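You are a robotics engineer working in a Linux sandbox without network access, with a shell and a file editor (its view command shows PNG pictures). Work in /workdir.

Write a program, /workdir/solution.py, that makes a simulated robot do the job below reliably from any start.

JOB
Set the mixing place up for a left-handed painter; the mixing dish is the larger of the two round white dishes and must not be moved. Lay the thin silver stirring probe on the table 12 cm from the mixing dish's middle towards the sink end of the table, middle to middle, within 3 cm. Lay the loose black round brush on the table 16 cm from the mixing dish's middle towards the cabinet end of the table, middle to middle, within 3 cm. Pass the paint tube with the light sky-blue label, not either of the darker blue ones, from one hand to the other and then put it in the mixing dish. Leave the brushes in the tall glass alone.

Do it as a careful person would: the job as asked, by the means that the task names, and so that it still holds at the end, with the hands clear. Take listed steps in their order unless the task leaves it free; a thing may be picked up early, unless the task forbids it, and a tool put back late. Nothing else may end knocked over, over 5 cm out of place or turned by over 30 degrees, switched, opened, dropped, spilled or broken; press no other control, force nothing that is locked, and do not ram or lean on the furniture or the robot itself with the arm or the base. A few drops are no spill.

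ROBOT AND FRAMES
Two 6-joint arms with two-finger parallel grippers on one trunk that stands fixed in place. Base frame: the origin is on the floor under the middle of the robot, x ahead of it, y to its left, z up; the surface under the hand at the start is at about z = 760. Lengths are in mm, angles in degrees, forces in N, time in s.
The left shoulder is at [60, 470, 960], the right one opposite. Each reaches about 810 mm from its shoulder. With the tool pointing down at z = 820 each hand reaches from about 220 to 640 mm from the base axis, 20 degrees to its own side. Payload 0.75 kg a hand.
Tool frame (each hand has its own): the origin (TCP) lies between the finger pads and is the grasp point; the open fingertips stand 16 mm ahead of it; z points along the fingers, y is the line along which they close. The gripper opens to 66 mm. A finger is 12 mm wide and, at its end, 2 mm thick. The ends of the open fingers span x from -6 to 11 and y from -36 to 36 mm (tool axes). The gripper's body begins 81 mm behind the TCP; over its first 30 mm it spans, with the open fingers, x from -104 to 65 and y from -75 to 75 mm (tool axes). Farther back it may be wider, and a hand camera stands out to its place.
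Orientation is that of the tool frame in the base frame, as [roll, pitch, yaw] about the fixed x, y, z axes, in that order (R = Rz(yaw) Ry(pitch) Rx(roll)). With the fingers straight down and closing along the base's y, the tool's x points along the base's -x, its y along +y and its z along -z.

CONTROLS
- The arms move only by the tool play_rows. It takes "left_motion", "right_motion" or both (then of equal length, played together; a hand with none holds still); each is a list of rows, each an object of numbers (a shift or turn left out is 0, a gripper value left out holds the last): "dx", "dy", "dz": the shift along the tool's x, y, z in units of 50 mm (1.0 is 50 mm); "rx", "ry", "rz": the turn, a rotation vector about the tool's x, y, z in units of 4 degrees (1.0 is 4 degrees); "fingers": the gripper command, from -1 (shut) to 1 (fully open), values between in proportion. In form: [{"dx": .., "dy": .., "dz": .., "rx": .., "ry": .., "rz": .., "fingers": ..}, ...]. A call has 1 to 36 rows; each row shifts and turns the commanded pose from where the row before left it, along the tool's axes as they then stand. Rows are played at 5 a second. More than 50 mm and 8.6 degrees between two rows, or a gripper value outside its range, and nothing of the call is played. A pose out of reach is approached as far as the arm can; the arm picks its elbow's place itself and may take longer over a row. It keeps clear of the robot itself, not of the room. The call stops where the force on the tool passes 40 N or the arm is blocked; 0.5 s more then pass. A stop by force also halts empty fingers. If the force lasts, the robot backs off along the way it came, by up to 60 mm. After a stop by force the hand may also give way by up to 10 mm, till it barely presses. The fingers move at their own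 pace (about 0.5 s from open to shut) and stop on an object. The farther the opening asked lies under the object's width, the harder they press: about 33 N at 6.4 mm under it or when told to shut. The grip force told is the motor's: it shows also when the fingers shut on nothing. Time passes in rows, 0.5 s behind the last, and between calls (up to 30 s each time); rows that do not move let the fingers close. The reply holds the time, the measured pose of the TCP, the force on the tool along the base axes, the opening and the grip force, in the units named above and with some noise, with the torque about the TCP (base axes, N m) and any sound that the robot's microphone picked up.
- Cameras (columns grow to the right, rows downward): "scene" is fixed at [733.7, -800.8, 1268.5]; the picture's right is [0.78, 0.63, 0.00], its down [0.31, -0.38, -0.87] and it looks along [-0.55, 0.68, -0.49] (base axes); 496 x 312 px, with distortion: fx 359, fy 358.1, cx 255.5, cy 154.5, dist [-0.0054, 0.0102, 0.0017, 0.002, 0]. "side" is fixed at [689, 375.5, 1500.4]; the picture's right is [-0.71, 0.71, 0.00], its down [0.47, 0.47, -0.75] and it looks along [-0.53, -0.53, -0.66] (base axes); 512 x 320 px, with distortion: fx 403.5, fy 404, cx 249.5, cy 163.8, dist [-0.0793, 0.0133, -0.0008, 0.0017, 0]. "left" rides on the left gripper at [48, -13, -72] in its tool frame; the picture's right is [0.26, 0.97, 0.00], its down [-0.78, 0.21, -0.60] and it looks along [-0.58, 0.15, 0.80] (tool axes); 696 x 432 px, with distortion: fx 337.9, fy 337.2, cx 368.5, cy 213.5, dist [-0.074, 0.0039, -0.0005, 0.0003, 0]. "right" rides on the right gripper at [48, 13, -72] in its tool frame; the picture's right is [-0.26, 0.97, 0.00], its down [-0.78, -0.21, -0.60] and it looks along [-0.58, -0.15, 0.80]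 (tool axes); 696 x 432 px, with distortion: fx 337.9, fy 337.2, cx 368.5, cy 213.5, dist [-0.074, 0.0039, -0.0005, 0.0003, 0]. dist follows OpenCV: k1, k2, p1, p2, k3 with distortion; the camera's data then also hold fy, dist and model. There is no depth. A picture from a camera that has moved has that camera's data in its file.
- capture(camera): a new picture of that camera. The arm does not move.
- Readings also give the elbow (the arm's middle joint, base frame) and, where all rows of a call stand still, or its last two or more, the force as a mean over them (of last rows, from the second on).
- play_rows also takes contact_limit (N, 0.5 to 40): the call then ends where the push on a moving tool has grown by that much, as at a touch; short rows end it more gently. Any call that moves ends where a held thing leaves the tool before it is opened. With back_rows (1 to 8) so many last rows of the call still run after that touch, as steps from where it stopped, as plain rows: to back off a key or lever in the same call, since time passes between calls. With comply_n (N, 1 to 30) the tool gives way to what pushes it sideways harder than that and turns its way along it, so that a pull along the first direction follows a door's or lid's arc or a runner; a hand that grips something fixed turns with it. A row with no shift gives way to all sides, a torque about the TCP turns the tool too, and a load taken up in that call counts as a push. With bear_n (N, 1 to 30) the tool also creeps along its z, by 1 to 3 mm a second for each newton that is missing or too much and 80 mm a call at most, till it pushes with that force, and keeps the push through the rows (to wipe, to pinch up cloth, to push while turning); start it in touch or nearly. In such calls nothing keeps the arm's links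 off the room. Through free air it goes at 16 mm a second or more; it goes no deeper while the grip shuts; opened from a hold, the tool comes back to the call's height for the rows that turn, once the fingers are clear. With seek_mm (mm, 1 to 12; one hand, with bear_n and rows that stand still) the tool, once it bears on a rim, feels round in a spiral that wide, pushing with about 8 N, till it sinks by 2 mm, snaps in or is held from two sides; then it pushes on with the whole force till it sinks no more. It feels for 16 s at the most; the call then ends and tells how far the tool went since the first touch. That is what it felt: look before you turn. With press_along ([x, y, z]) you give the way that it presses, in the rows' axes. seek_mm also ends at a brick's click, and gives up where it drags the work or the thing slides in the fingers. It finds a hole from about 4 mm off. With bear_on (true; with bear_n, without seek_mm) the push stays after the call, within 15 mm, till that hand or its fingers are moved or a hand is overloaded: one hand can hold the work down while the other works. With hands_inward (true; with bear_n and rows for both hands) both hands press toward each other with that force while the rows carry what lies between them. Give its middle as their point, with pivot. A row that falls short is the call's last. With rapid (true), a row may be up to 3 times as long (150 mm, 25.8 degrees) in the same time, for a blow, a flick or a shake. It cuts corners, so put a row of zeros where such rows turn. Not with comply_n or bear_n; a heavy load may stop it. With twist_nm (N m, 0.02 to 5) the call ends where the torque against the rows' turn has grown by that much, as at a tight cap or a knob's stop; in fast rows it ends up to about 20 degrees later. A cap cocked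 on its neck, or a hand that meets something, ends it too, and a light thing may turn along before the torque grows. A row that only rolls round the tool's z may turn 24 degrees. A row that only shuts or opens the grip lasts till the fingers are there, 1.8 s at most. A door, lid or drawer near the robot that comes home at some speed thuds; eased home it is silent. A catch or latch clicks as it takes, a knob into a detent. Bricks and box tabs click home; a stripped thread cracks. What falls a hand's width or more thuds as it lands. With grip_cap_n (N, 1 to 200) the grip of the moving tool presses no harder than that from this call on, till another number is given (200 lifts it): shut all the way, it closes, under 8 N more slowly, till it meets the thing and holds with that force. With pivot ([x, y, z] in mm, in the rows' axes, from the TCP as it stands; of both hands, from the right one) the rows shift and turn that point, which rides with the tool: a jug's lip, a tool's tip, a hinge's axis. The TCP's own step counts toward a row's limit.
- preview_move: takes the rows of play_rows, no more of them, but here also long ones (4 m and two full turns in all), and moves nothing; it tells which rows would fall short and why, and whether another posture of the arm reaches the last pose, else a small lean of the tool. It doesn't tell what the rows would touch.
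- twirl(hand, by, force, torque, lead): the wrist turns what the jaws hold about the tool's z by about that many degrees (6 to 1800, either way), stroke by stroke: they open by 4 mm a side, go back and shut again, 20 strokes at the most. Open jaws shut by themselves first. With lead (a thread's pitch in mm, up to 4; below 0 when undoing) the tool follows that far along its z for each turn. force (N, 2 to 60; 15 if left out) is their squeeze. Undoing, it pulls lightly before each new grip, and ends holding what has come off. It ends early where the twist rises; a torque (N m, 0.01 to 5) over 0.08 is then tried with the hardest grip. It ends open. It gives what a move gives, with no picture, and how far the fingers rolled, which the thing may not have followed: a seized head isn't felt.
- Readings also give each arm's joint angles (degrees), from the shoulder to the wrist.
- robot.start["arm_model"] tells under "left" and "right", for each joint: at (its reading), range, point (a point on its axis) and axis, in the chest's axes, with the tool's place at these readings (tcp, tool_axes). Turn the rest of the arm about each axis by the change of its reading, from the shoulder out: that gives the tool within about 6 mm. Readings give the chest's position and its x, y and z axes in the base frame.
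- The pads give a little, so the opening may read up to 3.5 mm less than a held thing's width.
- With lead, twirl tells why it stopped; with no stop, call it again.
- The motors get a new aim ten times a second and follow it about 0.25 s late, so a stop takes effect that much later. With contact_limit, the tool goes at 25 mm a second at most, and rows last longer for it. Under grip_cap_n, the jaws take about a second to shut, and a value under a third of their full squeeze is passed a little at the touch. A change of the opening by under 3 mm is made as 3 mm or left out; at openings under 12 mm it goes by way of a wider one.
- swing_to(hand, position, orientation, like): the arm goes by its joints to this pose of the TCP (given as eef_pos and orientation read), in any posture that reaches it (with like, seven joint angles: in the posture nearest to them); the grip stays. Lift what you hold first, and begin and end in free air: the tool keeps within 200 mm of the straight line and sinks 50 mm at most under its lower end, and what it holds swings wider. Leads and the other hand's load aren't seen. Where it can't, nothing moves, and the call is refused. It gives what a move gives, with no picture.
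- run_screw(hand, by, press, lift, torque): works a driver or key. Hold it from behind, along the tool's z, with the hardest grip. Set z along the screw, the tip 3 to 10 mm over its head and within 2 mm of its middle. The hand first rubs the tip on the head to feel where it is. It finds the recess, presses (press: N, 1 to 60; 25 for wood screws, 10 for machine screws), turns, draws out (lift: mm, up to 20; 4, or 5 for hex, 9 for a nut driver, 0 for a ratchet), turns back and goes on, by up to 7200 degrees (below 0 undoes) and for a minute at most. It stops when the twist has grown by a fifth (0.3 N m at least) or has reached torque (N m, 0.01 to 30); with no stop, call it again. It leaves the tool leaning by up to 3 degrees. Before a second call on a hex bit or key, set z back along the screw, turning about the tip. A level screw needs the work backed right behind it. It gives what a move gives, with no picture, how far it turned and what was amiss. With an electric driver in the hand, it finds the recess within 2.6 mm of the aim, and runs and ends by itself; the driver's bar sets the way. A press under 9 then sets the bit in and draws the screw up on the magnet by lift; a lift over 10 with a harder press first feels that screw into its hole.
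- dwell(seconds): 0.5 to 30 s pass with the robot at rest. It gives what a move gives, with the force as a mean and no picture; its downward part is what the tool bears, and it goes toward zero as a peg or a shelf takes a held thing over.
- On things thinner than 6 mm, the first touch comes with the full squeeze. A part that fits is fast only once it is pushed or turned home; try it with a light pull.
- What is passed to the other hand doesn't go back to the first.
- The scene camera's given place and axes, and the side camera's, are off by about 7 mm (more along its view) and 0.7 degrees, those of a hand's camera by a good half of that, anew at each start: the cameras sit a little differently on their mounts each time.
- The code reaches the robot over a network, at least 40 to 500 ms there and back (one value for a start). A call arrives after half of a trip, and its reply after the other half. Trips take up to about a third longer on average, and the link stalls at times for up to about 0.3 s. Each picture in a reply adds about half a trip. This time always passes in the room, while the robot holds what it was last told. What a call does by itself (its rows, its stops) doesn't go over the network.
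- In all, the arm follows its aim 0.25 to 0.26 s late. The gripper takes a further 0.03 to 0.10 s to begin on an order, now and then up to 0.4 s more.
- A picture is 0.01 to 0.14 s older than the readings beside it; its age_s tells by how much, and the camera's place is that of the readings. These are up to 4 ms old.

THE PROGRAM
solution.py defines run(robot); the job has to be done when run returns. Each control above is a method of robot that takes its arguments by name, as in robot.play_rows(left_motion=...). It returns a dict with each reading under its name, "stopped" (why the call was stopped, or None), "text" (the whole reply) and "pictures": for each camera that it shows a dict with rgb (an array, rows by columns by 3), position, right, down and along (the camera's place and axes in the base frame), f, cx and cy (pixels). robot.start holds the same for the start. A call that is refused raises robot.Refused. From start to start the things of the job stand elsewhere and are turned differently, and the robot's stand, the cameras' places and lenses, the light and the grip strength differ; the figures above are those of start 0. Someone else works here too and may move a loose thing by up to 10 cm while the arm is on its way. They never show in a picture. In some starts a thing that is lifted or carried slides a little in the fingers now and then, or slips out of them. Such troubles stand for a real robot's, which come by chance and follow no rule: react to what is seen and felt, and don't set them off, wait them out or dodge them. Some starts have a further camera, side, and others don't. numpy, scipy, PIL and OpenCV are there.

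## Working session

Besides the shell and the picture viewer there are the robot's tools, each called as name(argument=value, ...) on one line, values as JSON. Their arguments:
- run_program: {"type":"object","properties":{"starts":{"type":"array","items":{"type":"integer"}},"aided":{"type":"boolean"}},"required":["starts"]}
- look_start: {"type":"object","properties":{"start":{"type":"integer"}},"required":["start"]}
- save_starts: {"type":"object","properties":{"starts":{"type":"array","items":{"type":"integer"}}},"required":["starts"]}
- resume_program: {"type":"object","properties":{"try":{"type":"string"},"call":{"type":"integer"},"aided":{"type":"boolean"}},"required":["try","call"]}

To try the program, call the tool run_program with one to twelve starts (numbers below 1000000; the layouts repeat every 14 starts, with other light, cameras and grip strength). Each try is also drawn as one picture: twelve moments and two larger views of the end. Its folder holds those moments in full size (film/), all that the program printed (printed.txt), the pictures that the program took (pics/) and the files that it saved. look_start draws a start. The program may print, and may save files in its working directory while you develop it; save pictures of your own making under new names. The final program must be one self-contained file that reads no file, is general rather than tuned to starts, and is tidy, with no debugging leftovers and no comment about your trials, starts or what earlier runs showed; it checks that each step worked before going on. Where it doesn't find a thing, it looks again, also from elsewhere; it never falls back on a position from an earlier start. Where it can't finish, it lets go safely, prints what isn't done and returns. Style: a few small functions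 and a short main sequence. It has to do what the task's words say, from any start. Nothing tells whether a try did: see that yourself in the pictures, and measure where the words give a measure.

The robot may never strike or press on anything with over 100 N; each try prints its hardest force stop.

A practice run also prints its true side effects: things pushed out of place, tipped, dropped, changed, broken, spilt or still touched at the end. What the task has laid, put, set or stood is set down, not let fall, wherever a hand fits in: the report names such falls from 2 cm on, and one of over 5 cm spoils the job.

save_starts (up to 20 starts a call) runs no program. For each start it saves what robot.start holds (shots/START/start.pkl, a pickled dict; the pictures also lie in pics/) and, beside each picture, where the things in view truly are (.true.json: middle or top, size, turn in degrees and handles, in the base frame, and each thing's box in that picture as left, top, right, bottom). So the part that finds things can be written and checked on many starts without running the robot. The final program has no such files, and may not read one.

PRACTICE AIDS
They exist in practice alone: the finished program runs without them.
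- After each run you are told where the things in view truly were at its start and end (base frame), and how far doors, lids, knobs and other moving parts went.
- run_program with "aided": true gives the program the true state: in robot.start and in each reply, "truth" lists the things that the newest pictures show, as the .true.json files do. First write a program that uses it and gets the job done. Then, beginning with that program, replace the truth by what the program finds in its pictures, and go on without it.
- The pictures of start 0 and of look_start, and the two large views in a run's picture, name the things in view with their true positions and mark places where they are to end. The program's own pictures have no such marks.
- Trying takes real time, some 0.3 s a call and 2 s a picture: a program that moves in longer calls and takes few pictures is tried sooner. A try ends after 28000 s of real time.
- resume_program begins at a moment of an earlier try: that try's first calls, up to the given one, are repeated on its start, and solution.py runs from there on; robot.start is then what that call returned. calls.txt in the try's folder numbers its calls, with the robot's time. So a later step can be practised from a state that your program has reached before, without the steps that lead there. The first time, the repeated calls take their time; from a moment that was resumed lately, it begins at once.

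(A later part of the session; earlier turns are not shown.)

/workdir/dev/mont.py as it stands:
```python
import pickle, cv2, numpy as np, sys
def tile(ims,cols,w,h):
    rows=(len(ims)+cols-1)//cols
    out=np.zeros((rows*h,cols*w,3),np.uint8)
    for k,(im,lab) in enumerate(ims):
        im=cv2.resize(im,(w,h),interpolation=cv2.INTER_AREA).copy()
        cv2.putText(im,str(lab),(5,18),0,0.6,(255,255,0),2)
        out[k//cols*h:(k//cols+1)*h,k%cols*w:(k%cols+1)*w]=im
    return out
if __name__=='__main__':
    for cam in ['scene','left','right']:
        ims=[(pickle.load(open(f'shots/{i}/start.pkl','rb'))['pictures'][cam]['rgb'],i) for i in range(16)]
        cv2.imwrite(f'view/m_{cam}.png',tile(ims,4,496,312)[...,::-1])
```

View /workdir/view/m_scene.png

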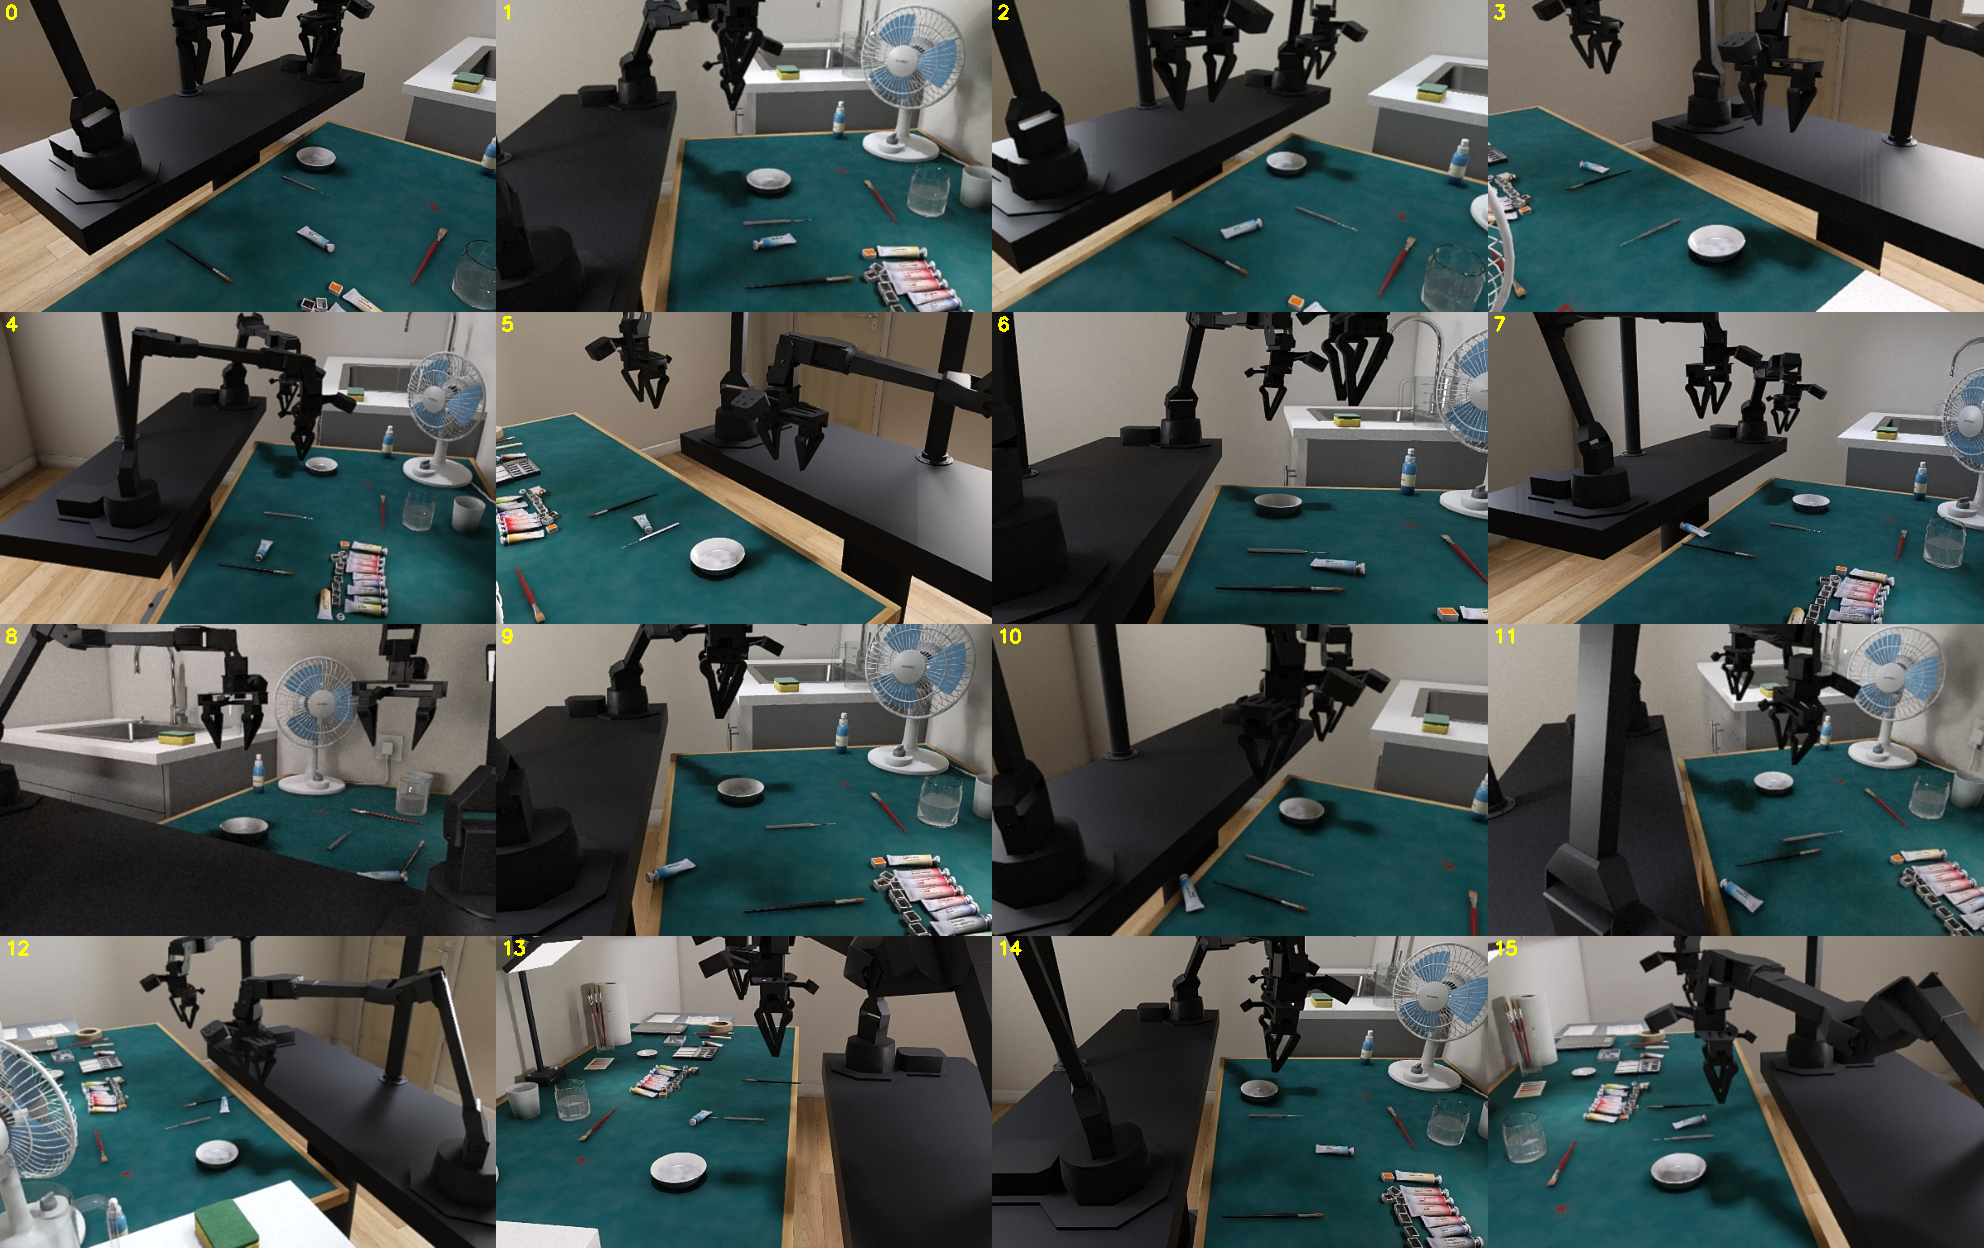

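View /workdir/view/m_right.png

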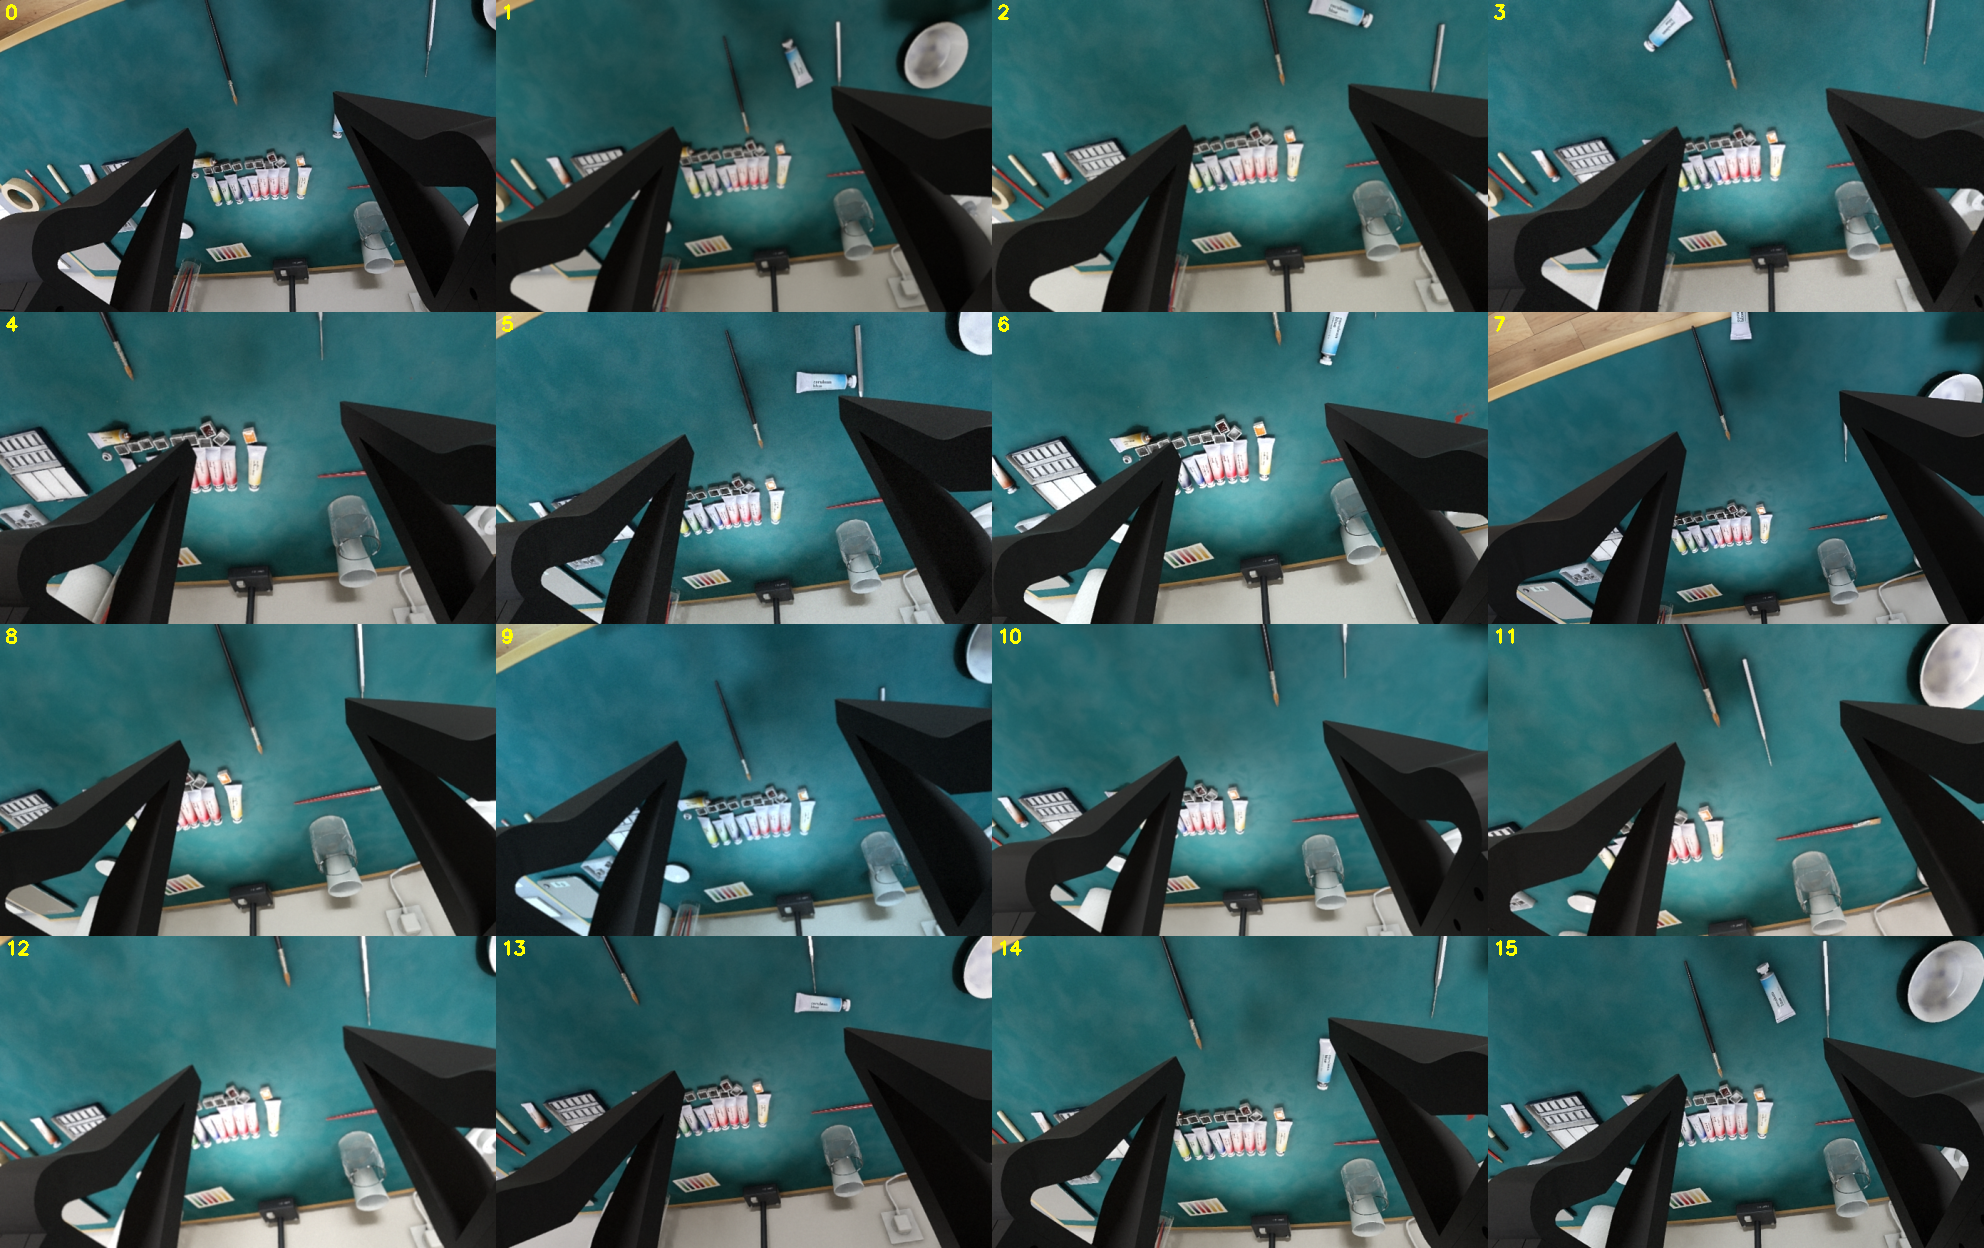

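```bash
cd /workdir; python3 - <<'E'
import sys; sys.path.insert(0,'dev')
from mont import *
ims=[]
for i in range(20):
    s=pickle.load(open(f'shots/{i}/start.pkl','rb'))
    P=s['pictures']
    from scipy.spatial.transform import Rotation as Rot
    out=[]
    for h in ['left','right']:
        R=Rot.from_euler('xyz',s[h+'_orientation'],degrees=True).as_matrix(); p=P[h]
        out.append((np.round(R.T@(p['position']-s[h+'_eef_pos']),1), np.round(R.T@p['along'],3), np.round(R.T@p['right'],3), p['f'],p['cx'],p['cy'],p['dist'][0]))
    print(i,out[1], P['scene']['f'], P['side']['position'] if 'side' in P else None)
    if 'side' in P: ims.append((P['side']['rgb'],i))
cv2.imwrite('view/m_side.png',tile(ims[:16],4,496,312)[...,::-1])
E
```

```text
0 (array([ 48.9,  12.3, -72.7]), array([-0.577, -0.152,  0.803]), array([-0.256,  0.967, -0.001]), 337.9, 368.5, 213.5, np.float64(-0.074)) 359.0 [ 689.   375.5 1500.4]
1 (array([ 47.9,  13.3, -72.6]), array([-0.577, -0.151,  0.803]), array([-0.256,  0.967, -0.002]), 337.9, 368.5, 213.5, np.float64(-0.074)) 393.9 [ 846.8 -451.  1486.1]
2 (array([ 47.8,  13.2, -72.7]), array([-0.577, -0.154,  0.802]), array([-0.257,  0.966,  0.001]), 337.9, 368.5, 213.5, np.float64(-0.074)) 369.7 [-295.4 -456.6 1341.6]
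3 (array([ 48.4,  12.4, -72.9]), array([-0.575, -0.151,  0.804]), array([-0.255,  0.967, -0.   ]), 337.9, 368.5, 213.5, np.float64(-0.074)) 424.9 [ 939.6 -647.6 1418.7]
4 (array([ 47.7,  12.8, -72.6]), array([-0.577, -0.153,  0.803]), array([-0.256,  0.967,  0.001]), 337.9, 368.5, 213.5, np.float64(-0.074)) 424.9 [ 887.9 -252.8 1627.9]
5 (array([ 48.3,  12.3, -72.8]), array([-0.578, -0.153,  0.802]), array([-0.257,  0.967, -0.001]), 337.9, 368.5, 213.5, np.float64(-0.074)) 424.9 [ 827.8 -549.6 1482.2]
6 (array([ 48.7,  12.5, -72.8]), array([-0.577, -0.154,  0.802]), array([-0.256,  0.967,  0.001]), 337.9, 368.5, 213.5, np.float64(-0.074)) 424.9 [ 755.6  478.4 1316.3]
7 (array([ 48. ,  12.5, -72.6]), array([-0.578, -0.152,  0.802]), array([-0.256,  0.967, -0.001]), 337.9, 368.5, 213.5, np.float64(-0.074)) 424.9 [ 947.6   19.8 1453.1]
8 (array([ 49. ,  12.5, -72.9]), array([-0.579, -0.154,  0.801]), array([-0.256,  0.967,  0.001]), 337.9, 368.5, 213.5, np.float64(-0.074)) 424.9 [ 835.4 -563.2 1346.1]
9 (array([ 48.1,  12. , -73. ]), array([-0.576, -0.154,  0.803]), array([-0.256,  0.967,  0.002]), 337.9, 368.5, 213.5, np.float64(-0.074)) 424.9 [ 756.1 -716.  1415.8]
10 (array([ 45.7,  11.9, -69.8]), array([-0.577, -0.15 ,  0.803]), array([-0.254,  0.967, -0.002]), 337.9, 368.5, 213.5, np.float64(-0.074)) 384.4 [-229.9 -498.9 1399.9]
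11 (array([ 47.9,  12.9, -73.1]), array([-0.577, -0.152,  0.802]), array([-0.257,  0.966, -0.001]), 337.9, 368.5, 213.5, np.float64(-0.074)) 355.7 [ 631.9  527.6 1353.8]
12 (array([ 48.1,  12.3, -72.4]), array([-0.577, -0.153,  0.802]), array([-0.255,  0.967,  0.001]), 337.9, 368.5, 213.5, np.float64(-0.074)) 424.9 [ 726.3  -71.7 1552.7]
13 (array([ 48.2,  13. , -72.5]), array([-0.576, -0.154,  0.803]), array([-0.258,  0.966, -0.   ]), 337.9, 368.5, 213.5, np.float64(-0.074)) 424.9 [ 908.8 -400.7 1523.3]
14 (array([ 48.2,  13. , -72.6]), array([-0.577, -0.151,  0.803]), array([-0.255,  0.967, -0.002]), 337.9, 368.5, 213.5, np.float64(-0.074)) 358.7 [ 814.3 -530.4 1503.8]
15 (array([ 48.3,  13.2, -72.7]), array([-0.576, -0.155,  0.803]), array([-0.257,  0.966,  0.002]), 337.9, 368.5, 213.5, np.float64(-0.074)) 424.9 [ 869.  -234.5 1552.4]
16 (array([ 47.8,  13.5, -72.8]), array([-0.578, -0.153,  0.802]), array([-0.255,  0.967,  0.   ]), 337.9, 368.5, 213.5, np.float64(-0.074)) 424.9 [-297.4 -419.8 1370.3]
17 (array([ 48.4,  13.5, -72.8]), array([-0.575, -0.152,  0.804]), array([-0.255,  0.967,  0.001]), 337.9, 368.5, 213.5, np.float64(-0.074)) 424.9 [ 910.3   34.6 1583.5]
18 (array([ 47.3,  12.9, -72. ]), array([-0.576, -0.153,  0.803]), array([-0.257,  0.966, -0.001]), 337.9, 368.5, 213.5, np.float64(-0.074)) 340.0 [  639.3 -1166.5  1541.4]
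19 (array([ 47.9,  13.1, -72.8]), array([-0.576, -0.152,  0.803]), array([-0.255,  0.967, -0.   ]), 337.9, 368.5, 213.5, np.float64(-0.074)) 424.9 [ 925.5  286.2 1353.2]
```

View /workdir/view/m_side.png

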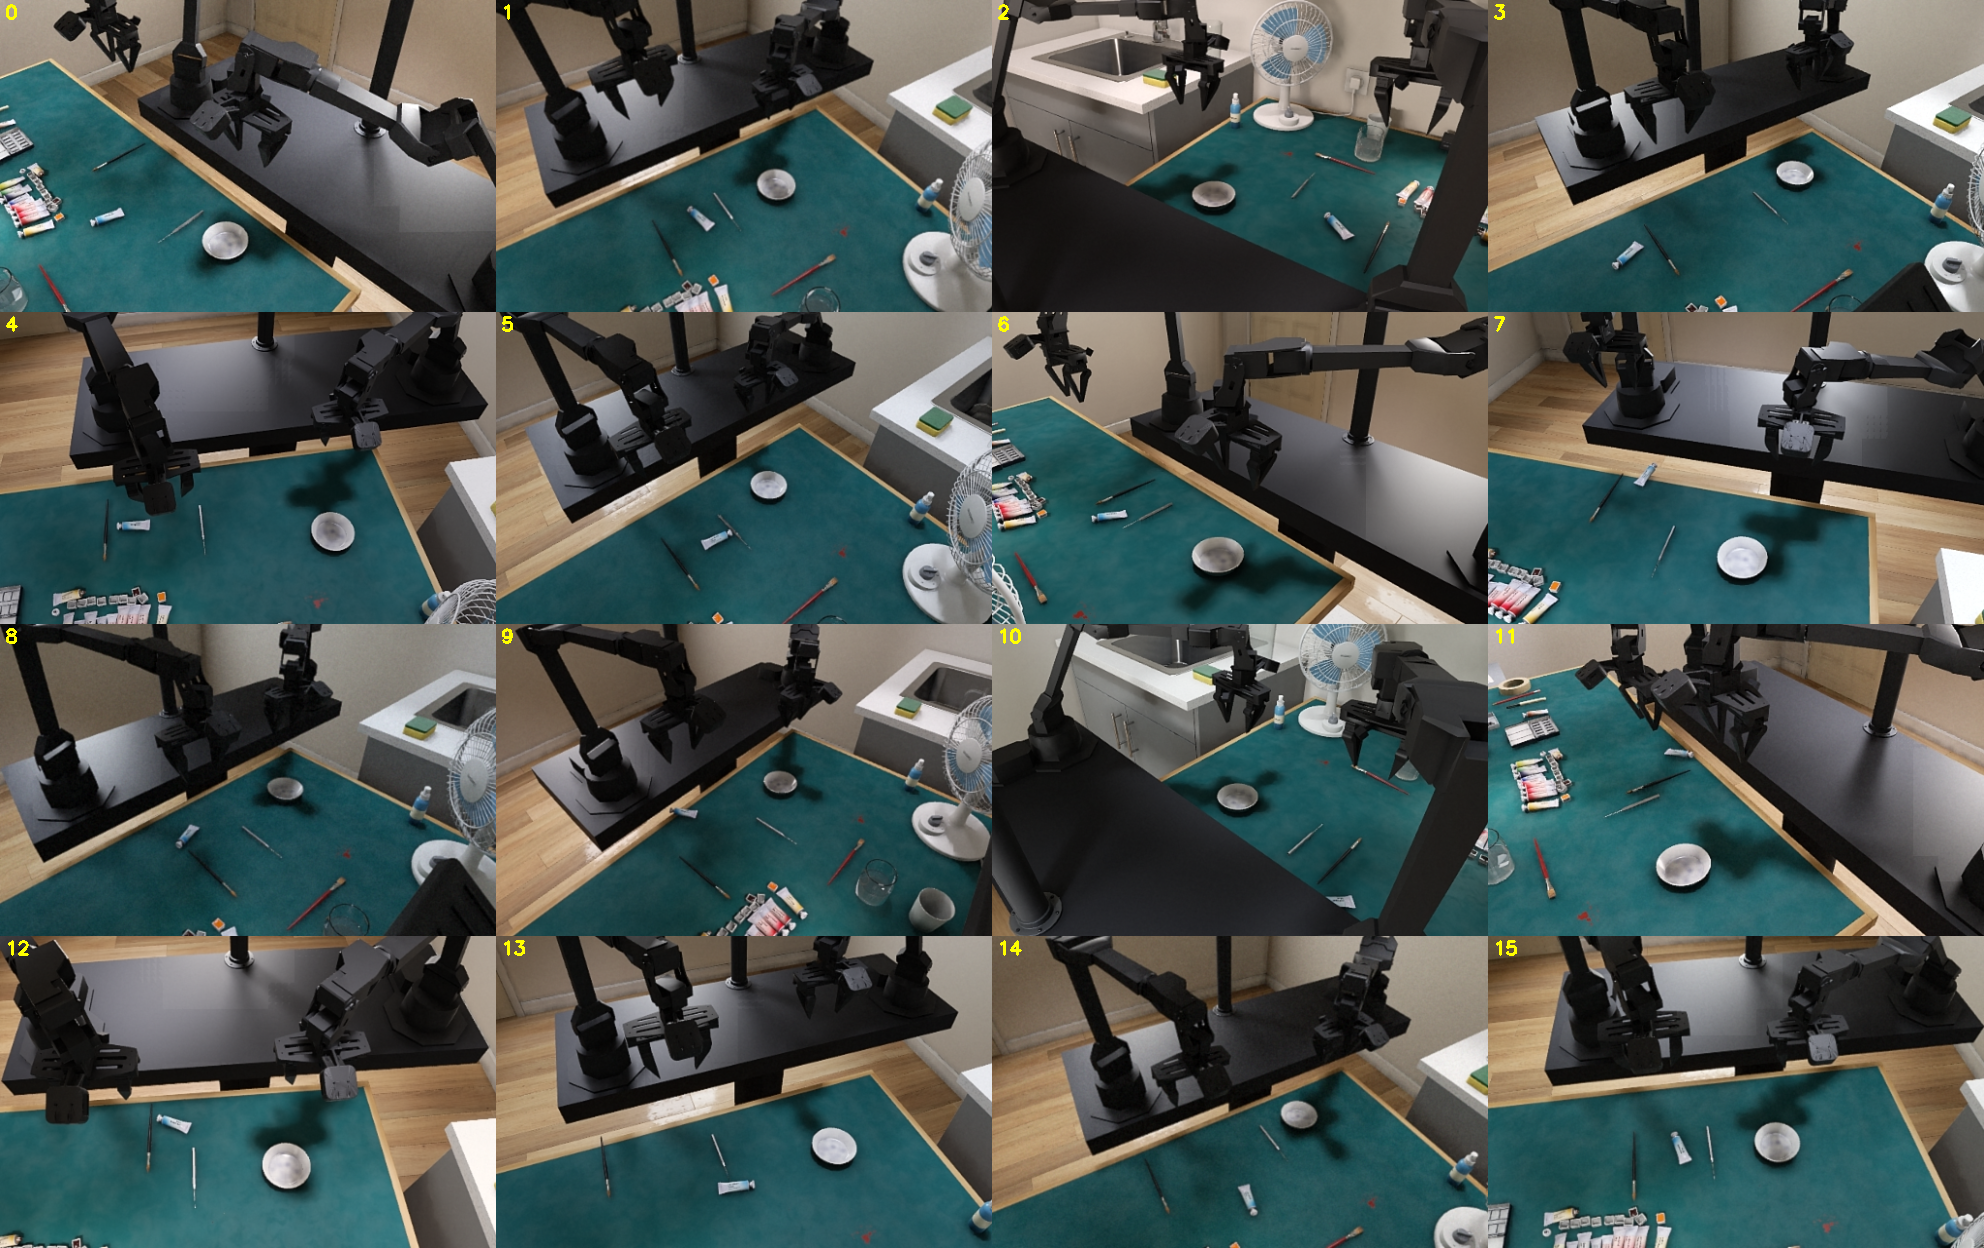

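View /workdir/view/m_left.png

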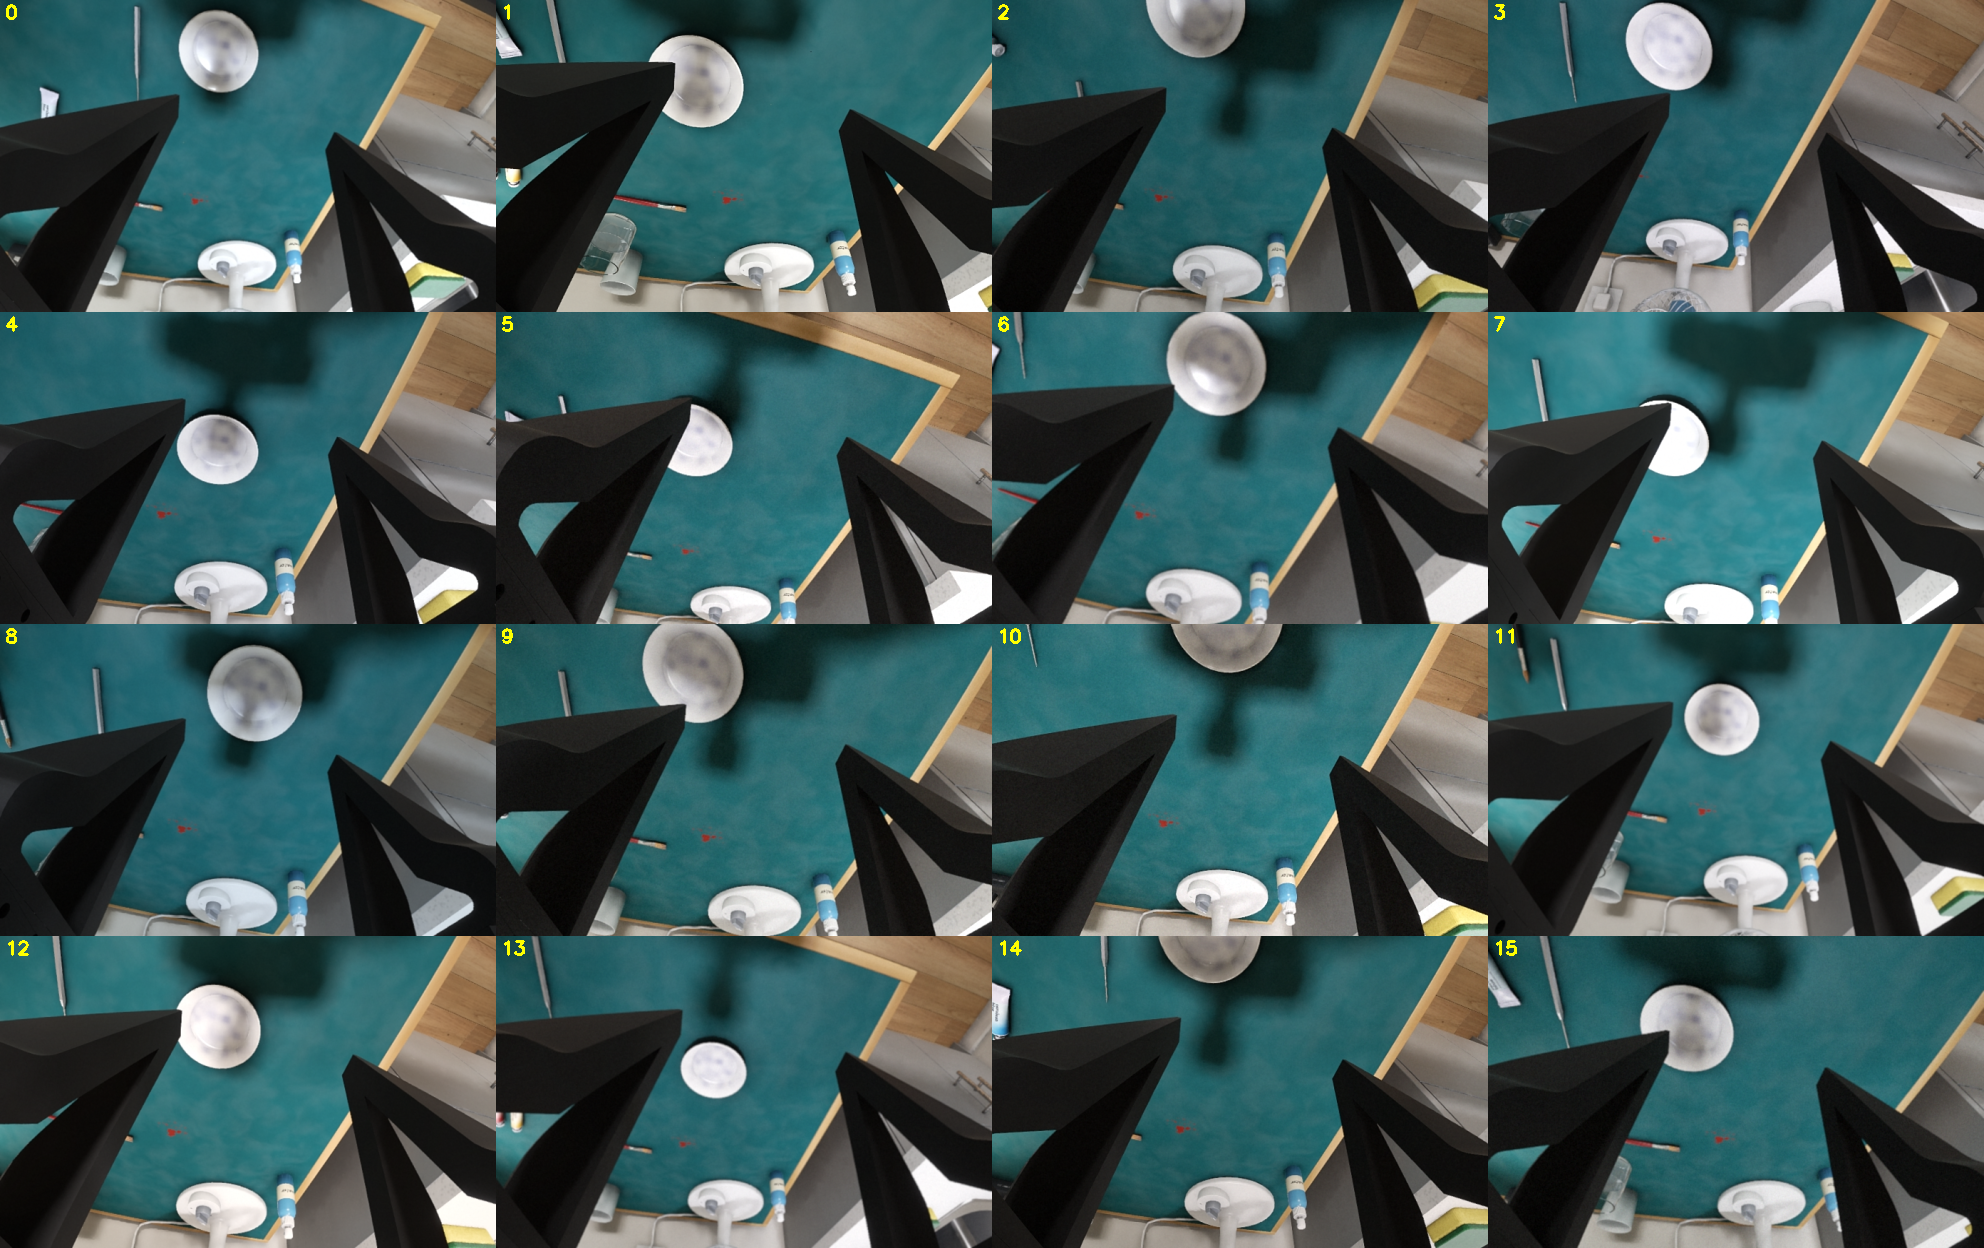

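```bash
cd /workdir; cat > dev/geo.py <<'E'
import numpy as np, cv2, json, pickle
from scipy.spatial.transform import Rotation as Rot
from scipy.optimize import least_squares
np.set_printoptions(precision=1,suppress=True,linewidth=200)
def camR(p):
    R=np.array([p['right'],p['down'],p['along']],float).T
    u,_,v=np.linalg.svd(R); return u@v
def K(p): return np.array([[p['f'],0,p['cx']],[0,p['fy'],p['cy']],[0,0,1.]])
def proj(p,X,R=None,t=None):
    R=camR(p) if R is None else R; t=np.array(p['position']) if t is None else t
    Xc=(np.atleast_2d(X)-t)@R
    return cv2.projectPoints(Xc.astype(float),np.zeros(3),np.zeros(3),K(p),np.array(p['dist'],float))[0][:,0]
E
python3 - <<'E'
import sys; sys.path.insert(0,'dev')
from geo import *
for i in range(8):
    s=pickle.load(open(f'shots/{i}/start.pkl','rb'))
    for c in ['right','left','scene']:
        p=s['pictures'][c]
        th=[t for t in json.load(open(f'shots/{i}/pics/000_{c}.true.json'))['things'] if 'size' in t and 'table' not in t['name']]
        X=np.array([t['centre'] for t in th]); B=np.array([t['box'] for t in th],float); U=(B[:,:2]+B[:,2:])/2
        d=U-proj(p,X)
        print(i,c,len(th),np.median(d,0),d.std(0))
E
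```

```text
0 right 15 [12.1  6.9] [ 3.4 12.1]Traceback (most recent call last):
  File "<stdin>", line 8, in <module>
KeyError: 'box'
```

```bash
cd /workdir; python3 - <<'E'
import sys; sys.path.insert(0,'dev')
from geo import *
from mont import tile
ims=[]
for i in [1,5,3,9]:
    s=pickle.load(open(f'shots/{i}/start.pkl','rb'))
    p=s['pictures']['right']; im=p['rgb'].copy()
    th=[t for t in json.load(open(f'shots/{i}/pics/000_right.true.json'))['things'] if 'size' in t and 'table' not in t['name']]
    for t in th:
        b=t['box']
        if 'pan' in t['name']: continue
        cv2.rectangle(im,b[:2],b[2:],(255,0,255),1)
        u=proj(p,np.array(t['centre']))[0]; cv2.circle(im,tuple(int(round(v)) for v in u),3,(255,255,0),-1)
    R=Rot.from_euler('xyz',s['right_orientation'],degrees=True).as_matrix()
    for q in [[0,0,0],[-6,33,16],[11,33,16],[-6,-33,16],[11,-33,16]]:
        u=proj(p,s['right_eef_pos']+R@q)[0]; cv2.circle(im,tuple(int(round(v)) for v in u),3,(255,0,0),-1)
    ims.append((im,i))
cv2.imwrite('view/a.png',tile(ims,2,696,432)[...,::-1])
E
```

```text
Traceback (most recent call last):
  File "<stdin>", line 10, in <module>
KeyError: 'box'
```

View /workdir/view/a.png

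```text
The path /workdir/view/a.png does not exist. Please provide a valid path.
```

```bash
cd /workdir; python3 - <<'E'
import sys; sys.path.insert(0,'dev')
from geo import *
for i in range(8):
    s=pickle.load(open(f'shots/{i}/start.pkl','rb'))
    for c in ['right','left','scene']:
        p=s['pictures'][c]
        th=[t for t in json.load(open(f'shots/{i}/pics/000_{c}.true.json'))['things'] if 'size' in t and 'box' in t and 'table' not in t['name']]
        if not th: continue
        X=np.array([t['centre'] for t in th]); B=np.array([t['box'] for t in th],float); U=(B[:,:2]+B[:,2:])/2
        d=U-proj(p,X)
        print(i,c,len(th),np.median(d,0),d.std(0))
from mont import tile
ims=[]
for i in [1,5,3,9]:
    s=pickle.load(open(f'shots/{i}/start.pkl','rb'))
    p=s['pictures']['right']; im=p['rgb'].copy()
    th=[t for t in json.load(open(f'shots/{i}/pics/000_right.true.json'))['things'] if 'size' in t and 'box' in t and 'table' not in t['name']]
    for t in th:
        b=t['box']
        if 'pan' in t['name']: continue
        cv2.rectangle(im,b[:2],b[2:],(255,0,255),1)
        u=proj(p,np.array(t['centre']))[0]; cv2.circle(im,tuple(int(round(v)) for v in u),3,(255,255,0),-1)
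    R=Rot.from_euler('xyz',s['right_orientation'],degrees=True).as_matrix()
    for q in [[0,0,0],[-6,33,16],[11,33,16],[-6,-33,16],[11,-33,16]]:
        u=proj(p,s['right_eef_pos']+R@q)[0]; cv2.circle(im,tuple(int(round(v)) for v in u),3,(255,0,0),-1)
    ims.append((im,i))
cv2.imwrite('view/a.png',tile(ims,2,696,432)[...,::-1])
E
```

```text
0 right 15 [12.1  6.9] [ 3.4 12.1]
0 left 3 [-9.5 -2.9] [1.2 4.2]
0 scene 9 [1.7 1.7] [1.4 1.9]
1 right 14 [-11.7   4.5] [9.6 6.2]
1 left 4 [  6.7 -10.9] [16.2 19.2]
1 scene 13 [-0.2  2.1] [1.  0.8]
2 right 14 [16.4 -9. ] [4.5 5.4]
2 left 4 [15.1 30.6] [19.2 30.3]
2 scene 9 [ 3.9 -4.5] [4.4 5.3]
3 right 15 [ 8.2 -8.1] [ 6.7 14.5]
3 left 2 [-17.1 -33.5] [3.7 5.5]
3 scene 14 [-8.1 -3.1] [2.7 1. ]
4 right 14 [ -4.6 -12.4] [10.  15.5]
4 left 1 [-10.7   3.8] [0. 0.]
4 scene 15 [-0.1  1.4] [0.9 0.6]
5 right 15 [ 1.1 -4.6] [2.4 8.6]
5 left 3 [ -3.5 -22.3] [14.8 22.8]
5 scene 15 [-5.5  8.8] [1.  0.8]
6 right 14 [-16.9   1.8] [ 3.1 24.8]
6 left 3 [16.   7.3] [ 8.  15.4]
6 scene 9 [-3.3 -2.1] [9.4 3.9]
7 right 9 [-7.9  9.8] [ 1.8 10. ]
7 left 3 [ 8.4 15.7] [ 3.7 27.3]
7 scene 11 [-0.3  1.8] [1.1 3.2]
```

View /workdir/view/a.png

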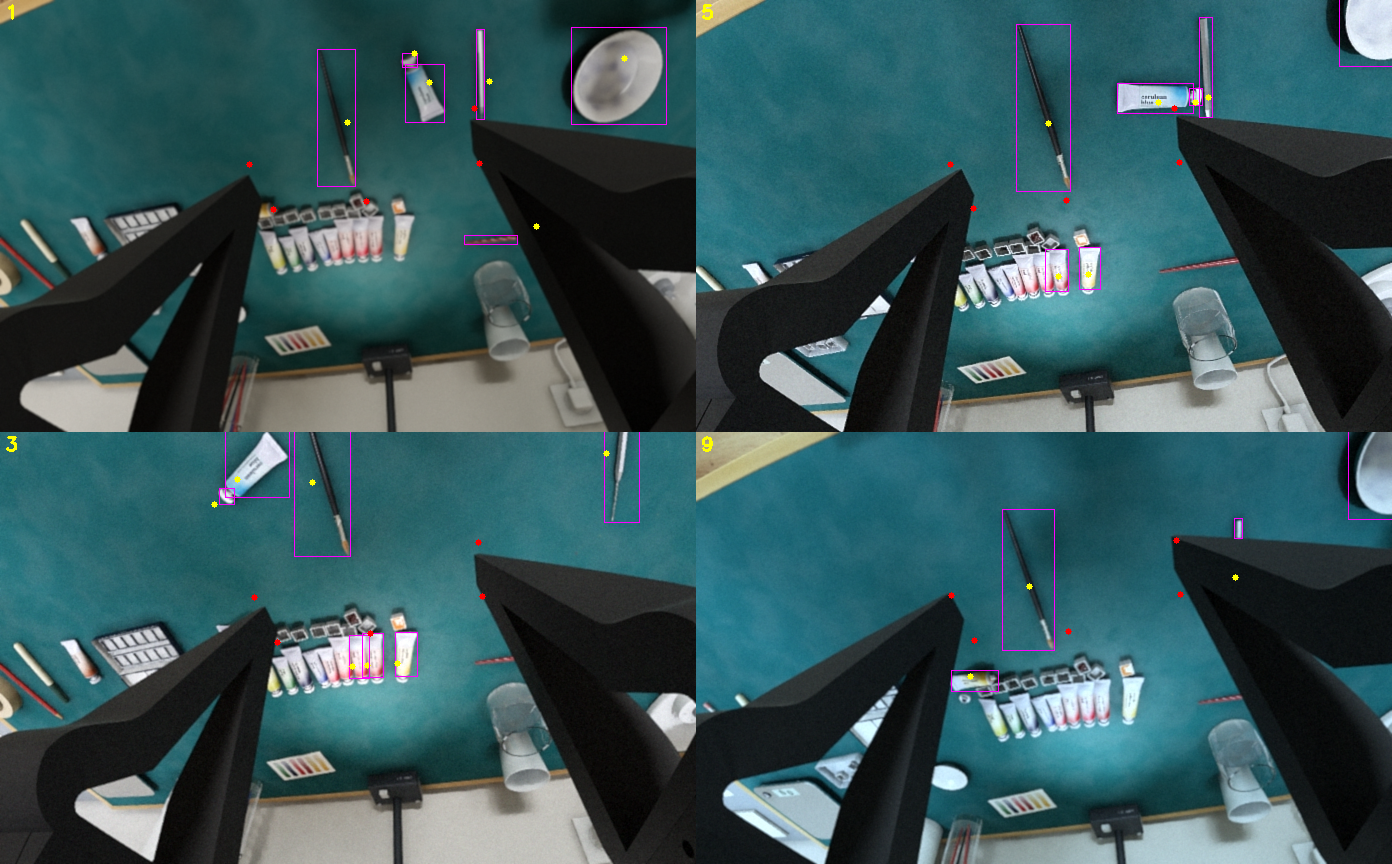

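```bash
cd /workdir; cat > solution.py <<'E'
import numpy as np, pickle, time
from scipy.spatial.transform import Rotation as Rot
np.set_printoptions(precision=1,suppress=True,linewidth=200)
LOG=[]
def pose(r,h): return np.array(r[h+'_eef_pos']),Rot.from_euler('xyz',r[h+'_orientation'],degrees=True).as_matrix()
DOWN=np.diag([-1.,1,-1])
def ori(yaw=0,tilt=0): return Rot.from_euler('z',yaw,degrees=True).as_matrix()@Rot.from_euler('y',-tilt,degrees=True).as_matrix()@DOWN
def rows(p0,R0,p1,R1,step=40,ang=7,**kw):
    rv=Rot.from_matrix(R0.T@R1).as_rotvec(degrees=True)
    n=int(max(1,np.ceil(np.linalg.norm(p1-p0)/step),np.ceil(np.linalg.norm(rv)/ang)))
    out=[];R=R0
    for i in range(n):
        d=R.T@(p1-p0)/n/50; w=rv/n/4
        out.append(dict(dx=d[0],dy=d[1],dz=d[2],rx=w[0],ry=w[1],rz=w[2],**kw))
        R=R@Rot.from_rotvec(rv/n,degrees=True).as_matrix()
    return [{k:float(v) for k,v in r.items()} for r in out]
def run(robot):
    cmd={h:pose(robot.start,h) for h in('left','right')}
    def go(h,p,R,**kw):
        p=np.array(p,float)
        r=robot.play_rows(**{h+'_motion':rows(*cmd[h],p,R)},**kw)
        cmd[h]=(p,R)
        q,Q=pose(r,h)
        print(h,'t',r['t'],'cmd',p,'err',q-p,Rot.from_matrix(Q@R.T).as_rotvec(degrees=True),'F',r[h+'_ft_force'],r['stopped'],list(r['pictures']))
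        return r
    def snap(c):
        r=robot.capture(camera=c); LOG.append(r); return r
    print([a for a in dir(robot) if not a.startswith('_')])
    print(robot.preview_move(right_motion=rows(*cmd['right'],np.array([500.,200,800]),ori(0,0)))['text'])
    r=go('left',[330,200,1020],ori(0,0)); print(r['text']); print(r.keys())
    r=snap('left'); print(r['text'])
    for p,R in [([400,-350,1000],ori(0,-20)),([350,-350,1000],ori(0,-30)),([420,-200,1000],ori(0,-20)),([420,-200,900],ori(0,-20)),([420,-200,900],ori(0,0)),([420,-200,900],ori(40,0)),([420,-200,900],ori(-40,0)),([420,-200,840],ori(0,0)),([420,-400,840],ori(0,0)),([420,-400,950],ori(0,0)),([420,-400,950],ori(90,0)),([420,-400,950],ori(0,0)),([300,-400,950],ori(0,0)),([420,-400,950],ori(0,0))]:
        go('right',p,R); r=snap('right'); print('   after',pose(r,'right')[0]-p)
    for f in [0.,-0.5,-1,1]:
        r=robot.play_rows(right_motion=[{'fingers':f}]); print(f,r['right_finger_gap'],r['right_finger_force'],pose(r,'right')[0],r['t']); r=snap('right');print(r['right_finger_gap'])
    for p,R in [([400,60,1000],ori(0,-20)),([400,60,900],ori(0,0)),([400,0,900],ori(-50,30)),([400,-100,900],ori(-60,35))]:
        go('left',p,R); snap('left')
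    snap('scene');snap('side')
    pickle.dump([robot.start]+LOG,open('log.pkl','wb'))
E
```

```text
(no output)
```

run_program(starts=[1], aided=true)

```text
start 1: the program crashed; ended at 6 s after 5 calls; force stops 0; side effects: none; picture: runs/002_start1/film.png
truly, at the start (base frame, mm): stirring probe middle [423.0, -211.0, 764.0], turned 0.0 degrees; painting table middle [600.0, -450.0, 380.0], turned -90.0 degrees; round brush middle [431.0, -389.0, 764.0], turned 0.0 degrees; cerulean blue tube middle [406.0, -281.0, 768.0], turned 106.0 degrees; mixing dish middle [429.0, -56.0, 773.0], turned -90.0 degrees; cerulean blue tube cap middle [370.0, -292.0, 770.0], turned 106.0 degrees; flat brush middle [666.0, -150.0, 764.0], turned 88.0 degrees; quinacridone gold half pan middle [548.0, -390.0, 765.0], turned 12.0 degrees; arylide yellow deep half pan middle [567.0, -333.0, 765.0], turned 4.0 degrees; quinacridone burnt orange half pan middle [564.0, -375.0, 765.0], turned -56.0 degrees; naphthol red half pan middle [558.0, -420.0, 765.0], turned -92.0 degrees; quinacridone red half pan middle [566.0, -401.0, 765.0], turned -98.0 degrees; alizarin crimson half pan middle [558.0, -441.0, 765.0], turned -91.0 degrees; ultramarine blue half pan middle [557.0, -468.0, 765.0], turned -84.0 degrees; french ultramarine half pan middle [553.0, -492.0, 765.0], turned -84.0 degrees; mister button middle [695.0, 240.0, 871.0], slid to -0.0 (shut 0.0, open 6.0)
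truly, at the end (base frame, mm): stirring probe middle [423.0, -211.0, 764.0], turned 0.0 degrees; painting table middle [600.0, -450.0, 380.0], turned -90.0 degrees; round brush middle [431.0, -389.0, 764.0], turned 0.0 degrees; cerulean blue tube middle [406.0, -281.0, 768.0], turned 106.0 degrees; mixing dish middle [429.0, -56.0, 773.0], turned -90.0 degrees; cerulean blue tube cap middle [370.0, -292.0, 770.0], turned 106.0 degrees; quinacridone gold half pan middle [548.0, -390.0, 765.0], turned 12.0 degrees; quinacridone burnt orange half pan middle [564.0, -375.0, 765.0], turned -56.0 degrees; arylide yellow deep half pan middle [567.0, -333.0, 765.0], turned 4.0 degrees; naphthol red half pan middle [558.0, -420.0, 765.0], turned -92.0 degrees; quinacridone red half pan middle [566.0, -401.0, 765.0], turned -98.0 degrees; alizarin crimson half pan middle [558.0, -441.0, 765.0], turned -91.0 degrees; ultramarine blue half pan middle [557.0, -468.0, 765.0], turned -84.0 degrees; french ultramarine half pan middle [553.0, -492.0, 765.0], turned -84.0 degrees; quinacridone burnt orange tube middle [617.0, -378.0, 768.0], turned -97.0 degrees; quinacridone red tube middle [614.0, -400.0, 768.0], turned -97.0 degrees
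truly, parts that move: mister button slides from 0 (shut) to 6 (open) mm: -0 at the start, -0 to -0 on the way, -0 at the end
['Refused', 'start']
right hand would fall short: row 9, 10, 11, 12, 13, 14, 15, 16 (row 9: the arm would meet the other arm; short by 38.0 mm and 0.0 degrees; no clear posture reaches the last pose from here)
left t 2.4 cmd [ 330.  200. 1020.] err [ 0.5 -2.4 -3.4] [ 0.4  0.6 -0.2] F [10.7, -11.8, 4.0] None []
t: 2.4
left_eef_pos: [330.5, 197.6, 1016.6]
left_orientation: [179.6, -0.6, 179.8]
left_ft_force: [10.7, -11.8, 4.0]
left_wrist_torque: [0.25, 0.17, -0.02]
left_finger_gap: 66.0
left_finger_force: 0.1
left_joint angles: [45.1, 5.6, 0.0, 91.4, 0.2, 83.7, 44.9]
left_elbow: [121.9, 406.8, 1253.1]
right_eef_pos: [333.2, -333.8, 1101.2]
right_orientation: [-179.8, -0.5, -179.9]
right_ft_force: [-4.5, -0.6, -4.3]
right_wrist_torque: [0.06, -0.33, -0.03]
right_finger_gap: 66.0
right_finger_force: 0.1
right_joint angles: [26.5, -9.5, 0.0, 92.7, 0.0, 97.3, 26.4]
right_elbow: [68.1, -465.9, 1266.0]
left joints allow a turn about the tool's z of: [220.0, -130.0]
chest position: [0.0, 0.1, 960.0]
chest axes: [[1.0, 0.0, 0.0], [0.0, 1.0, 0.0], [0.0, 0.0, 1.0]]
dict_keys(['stopped', 'text', 't', 'left_eef_pos', 'left_orientation', 'left_ft_force', 'left_wrist_torque', 'left_finger_gap', 'left_finger_force', 'left_joint angles', 'left_elbow', 'right_eef_pos', 'right_orientation', 'right_ft_force', 'right_wrist_torque', 'right_finger_gap', 'right_finger_force', 'right_joint angles', 'right_elbow', "left joints allow a turn about the tool's z of", 'chest position', 'chest axes', 'truth', 'pictures'])
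taken
right t 4.8 cmd [ 400. -350. 1000.] err [-1.5  0.5  5.6] [-0.2 -0.5  0.2] F [-15.0, -3.1, -5.8] None []
Traceback (most recent call last):
  File "solution.py", line 33, in run
    go('right',p,R); r=snap('right'); print('   after',pose(r,'right')[0]-p)
                                                       ~~~~^^^^^^^^^^^
  File "solution.py", line 5, in pose
    def pose(r,h): return np.array(r[h+'_eef_pos']),Rot.from_euler('xyz',r[h+'_orientation'],degrees=True).as_matrix()
                                   ~^^^^^^^^^^^^^^
KeyError: 'right_eef_pos'
```

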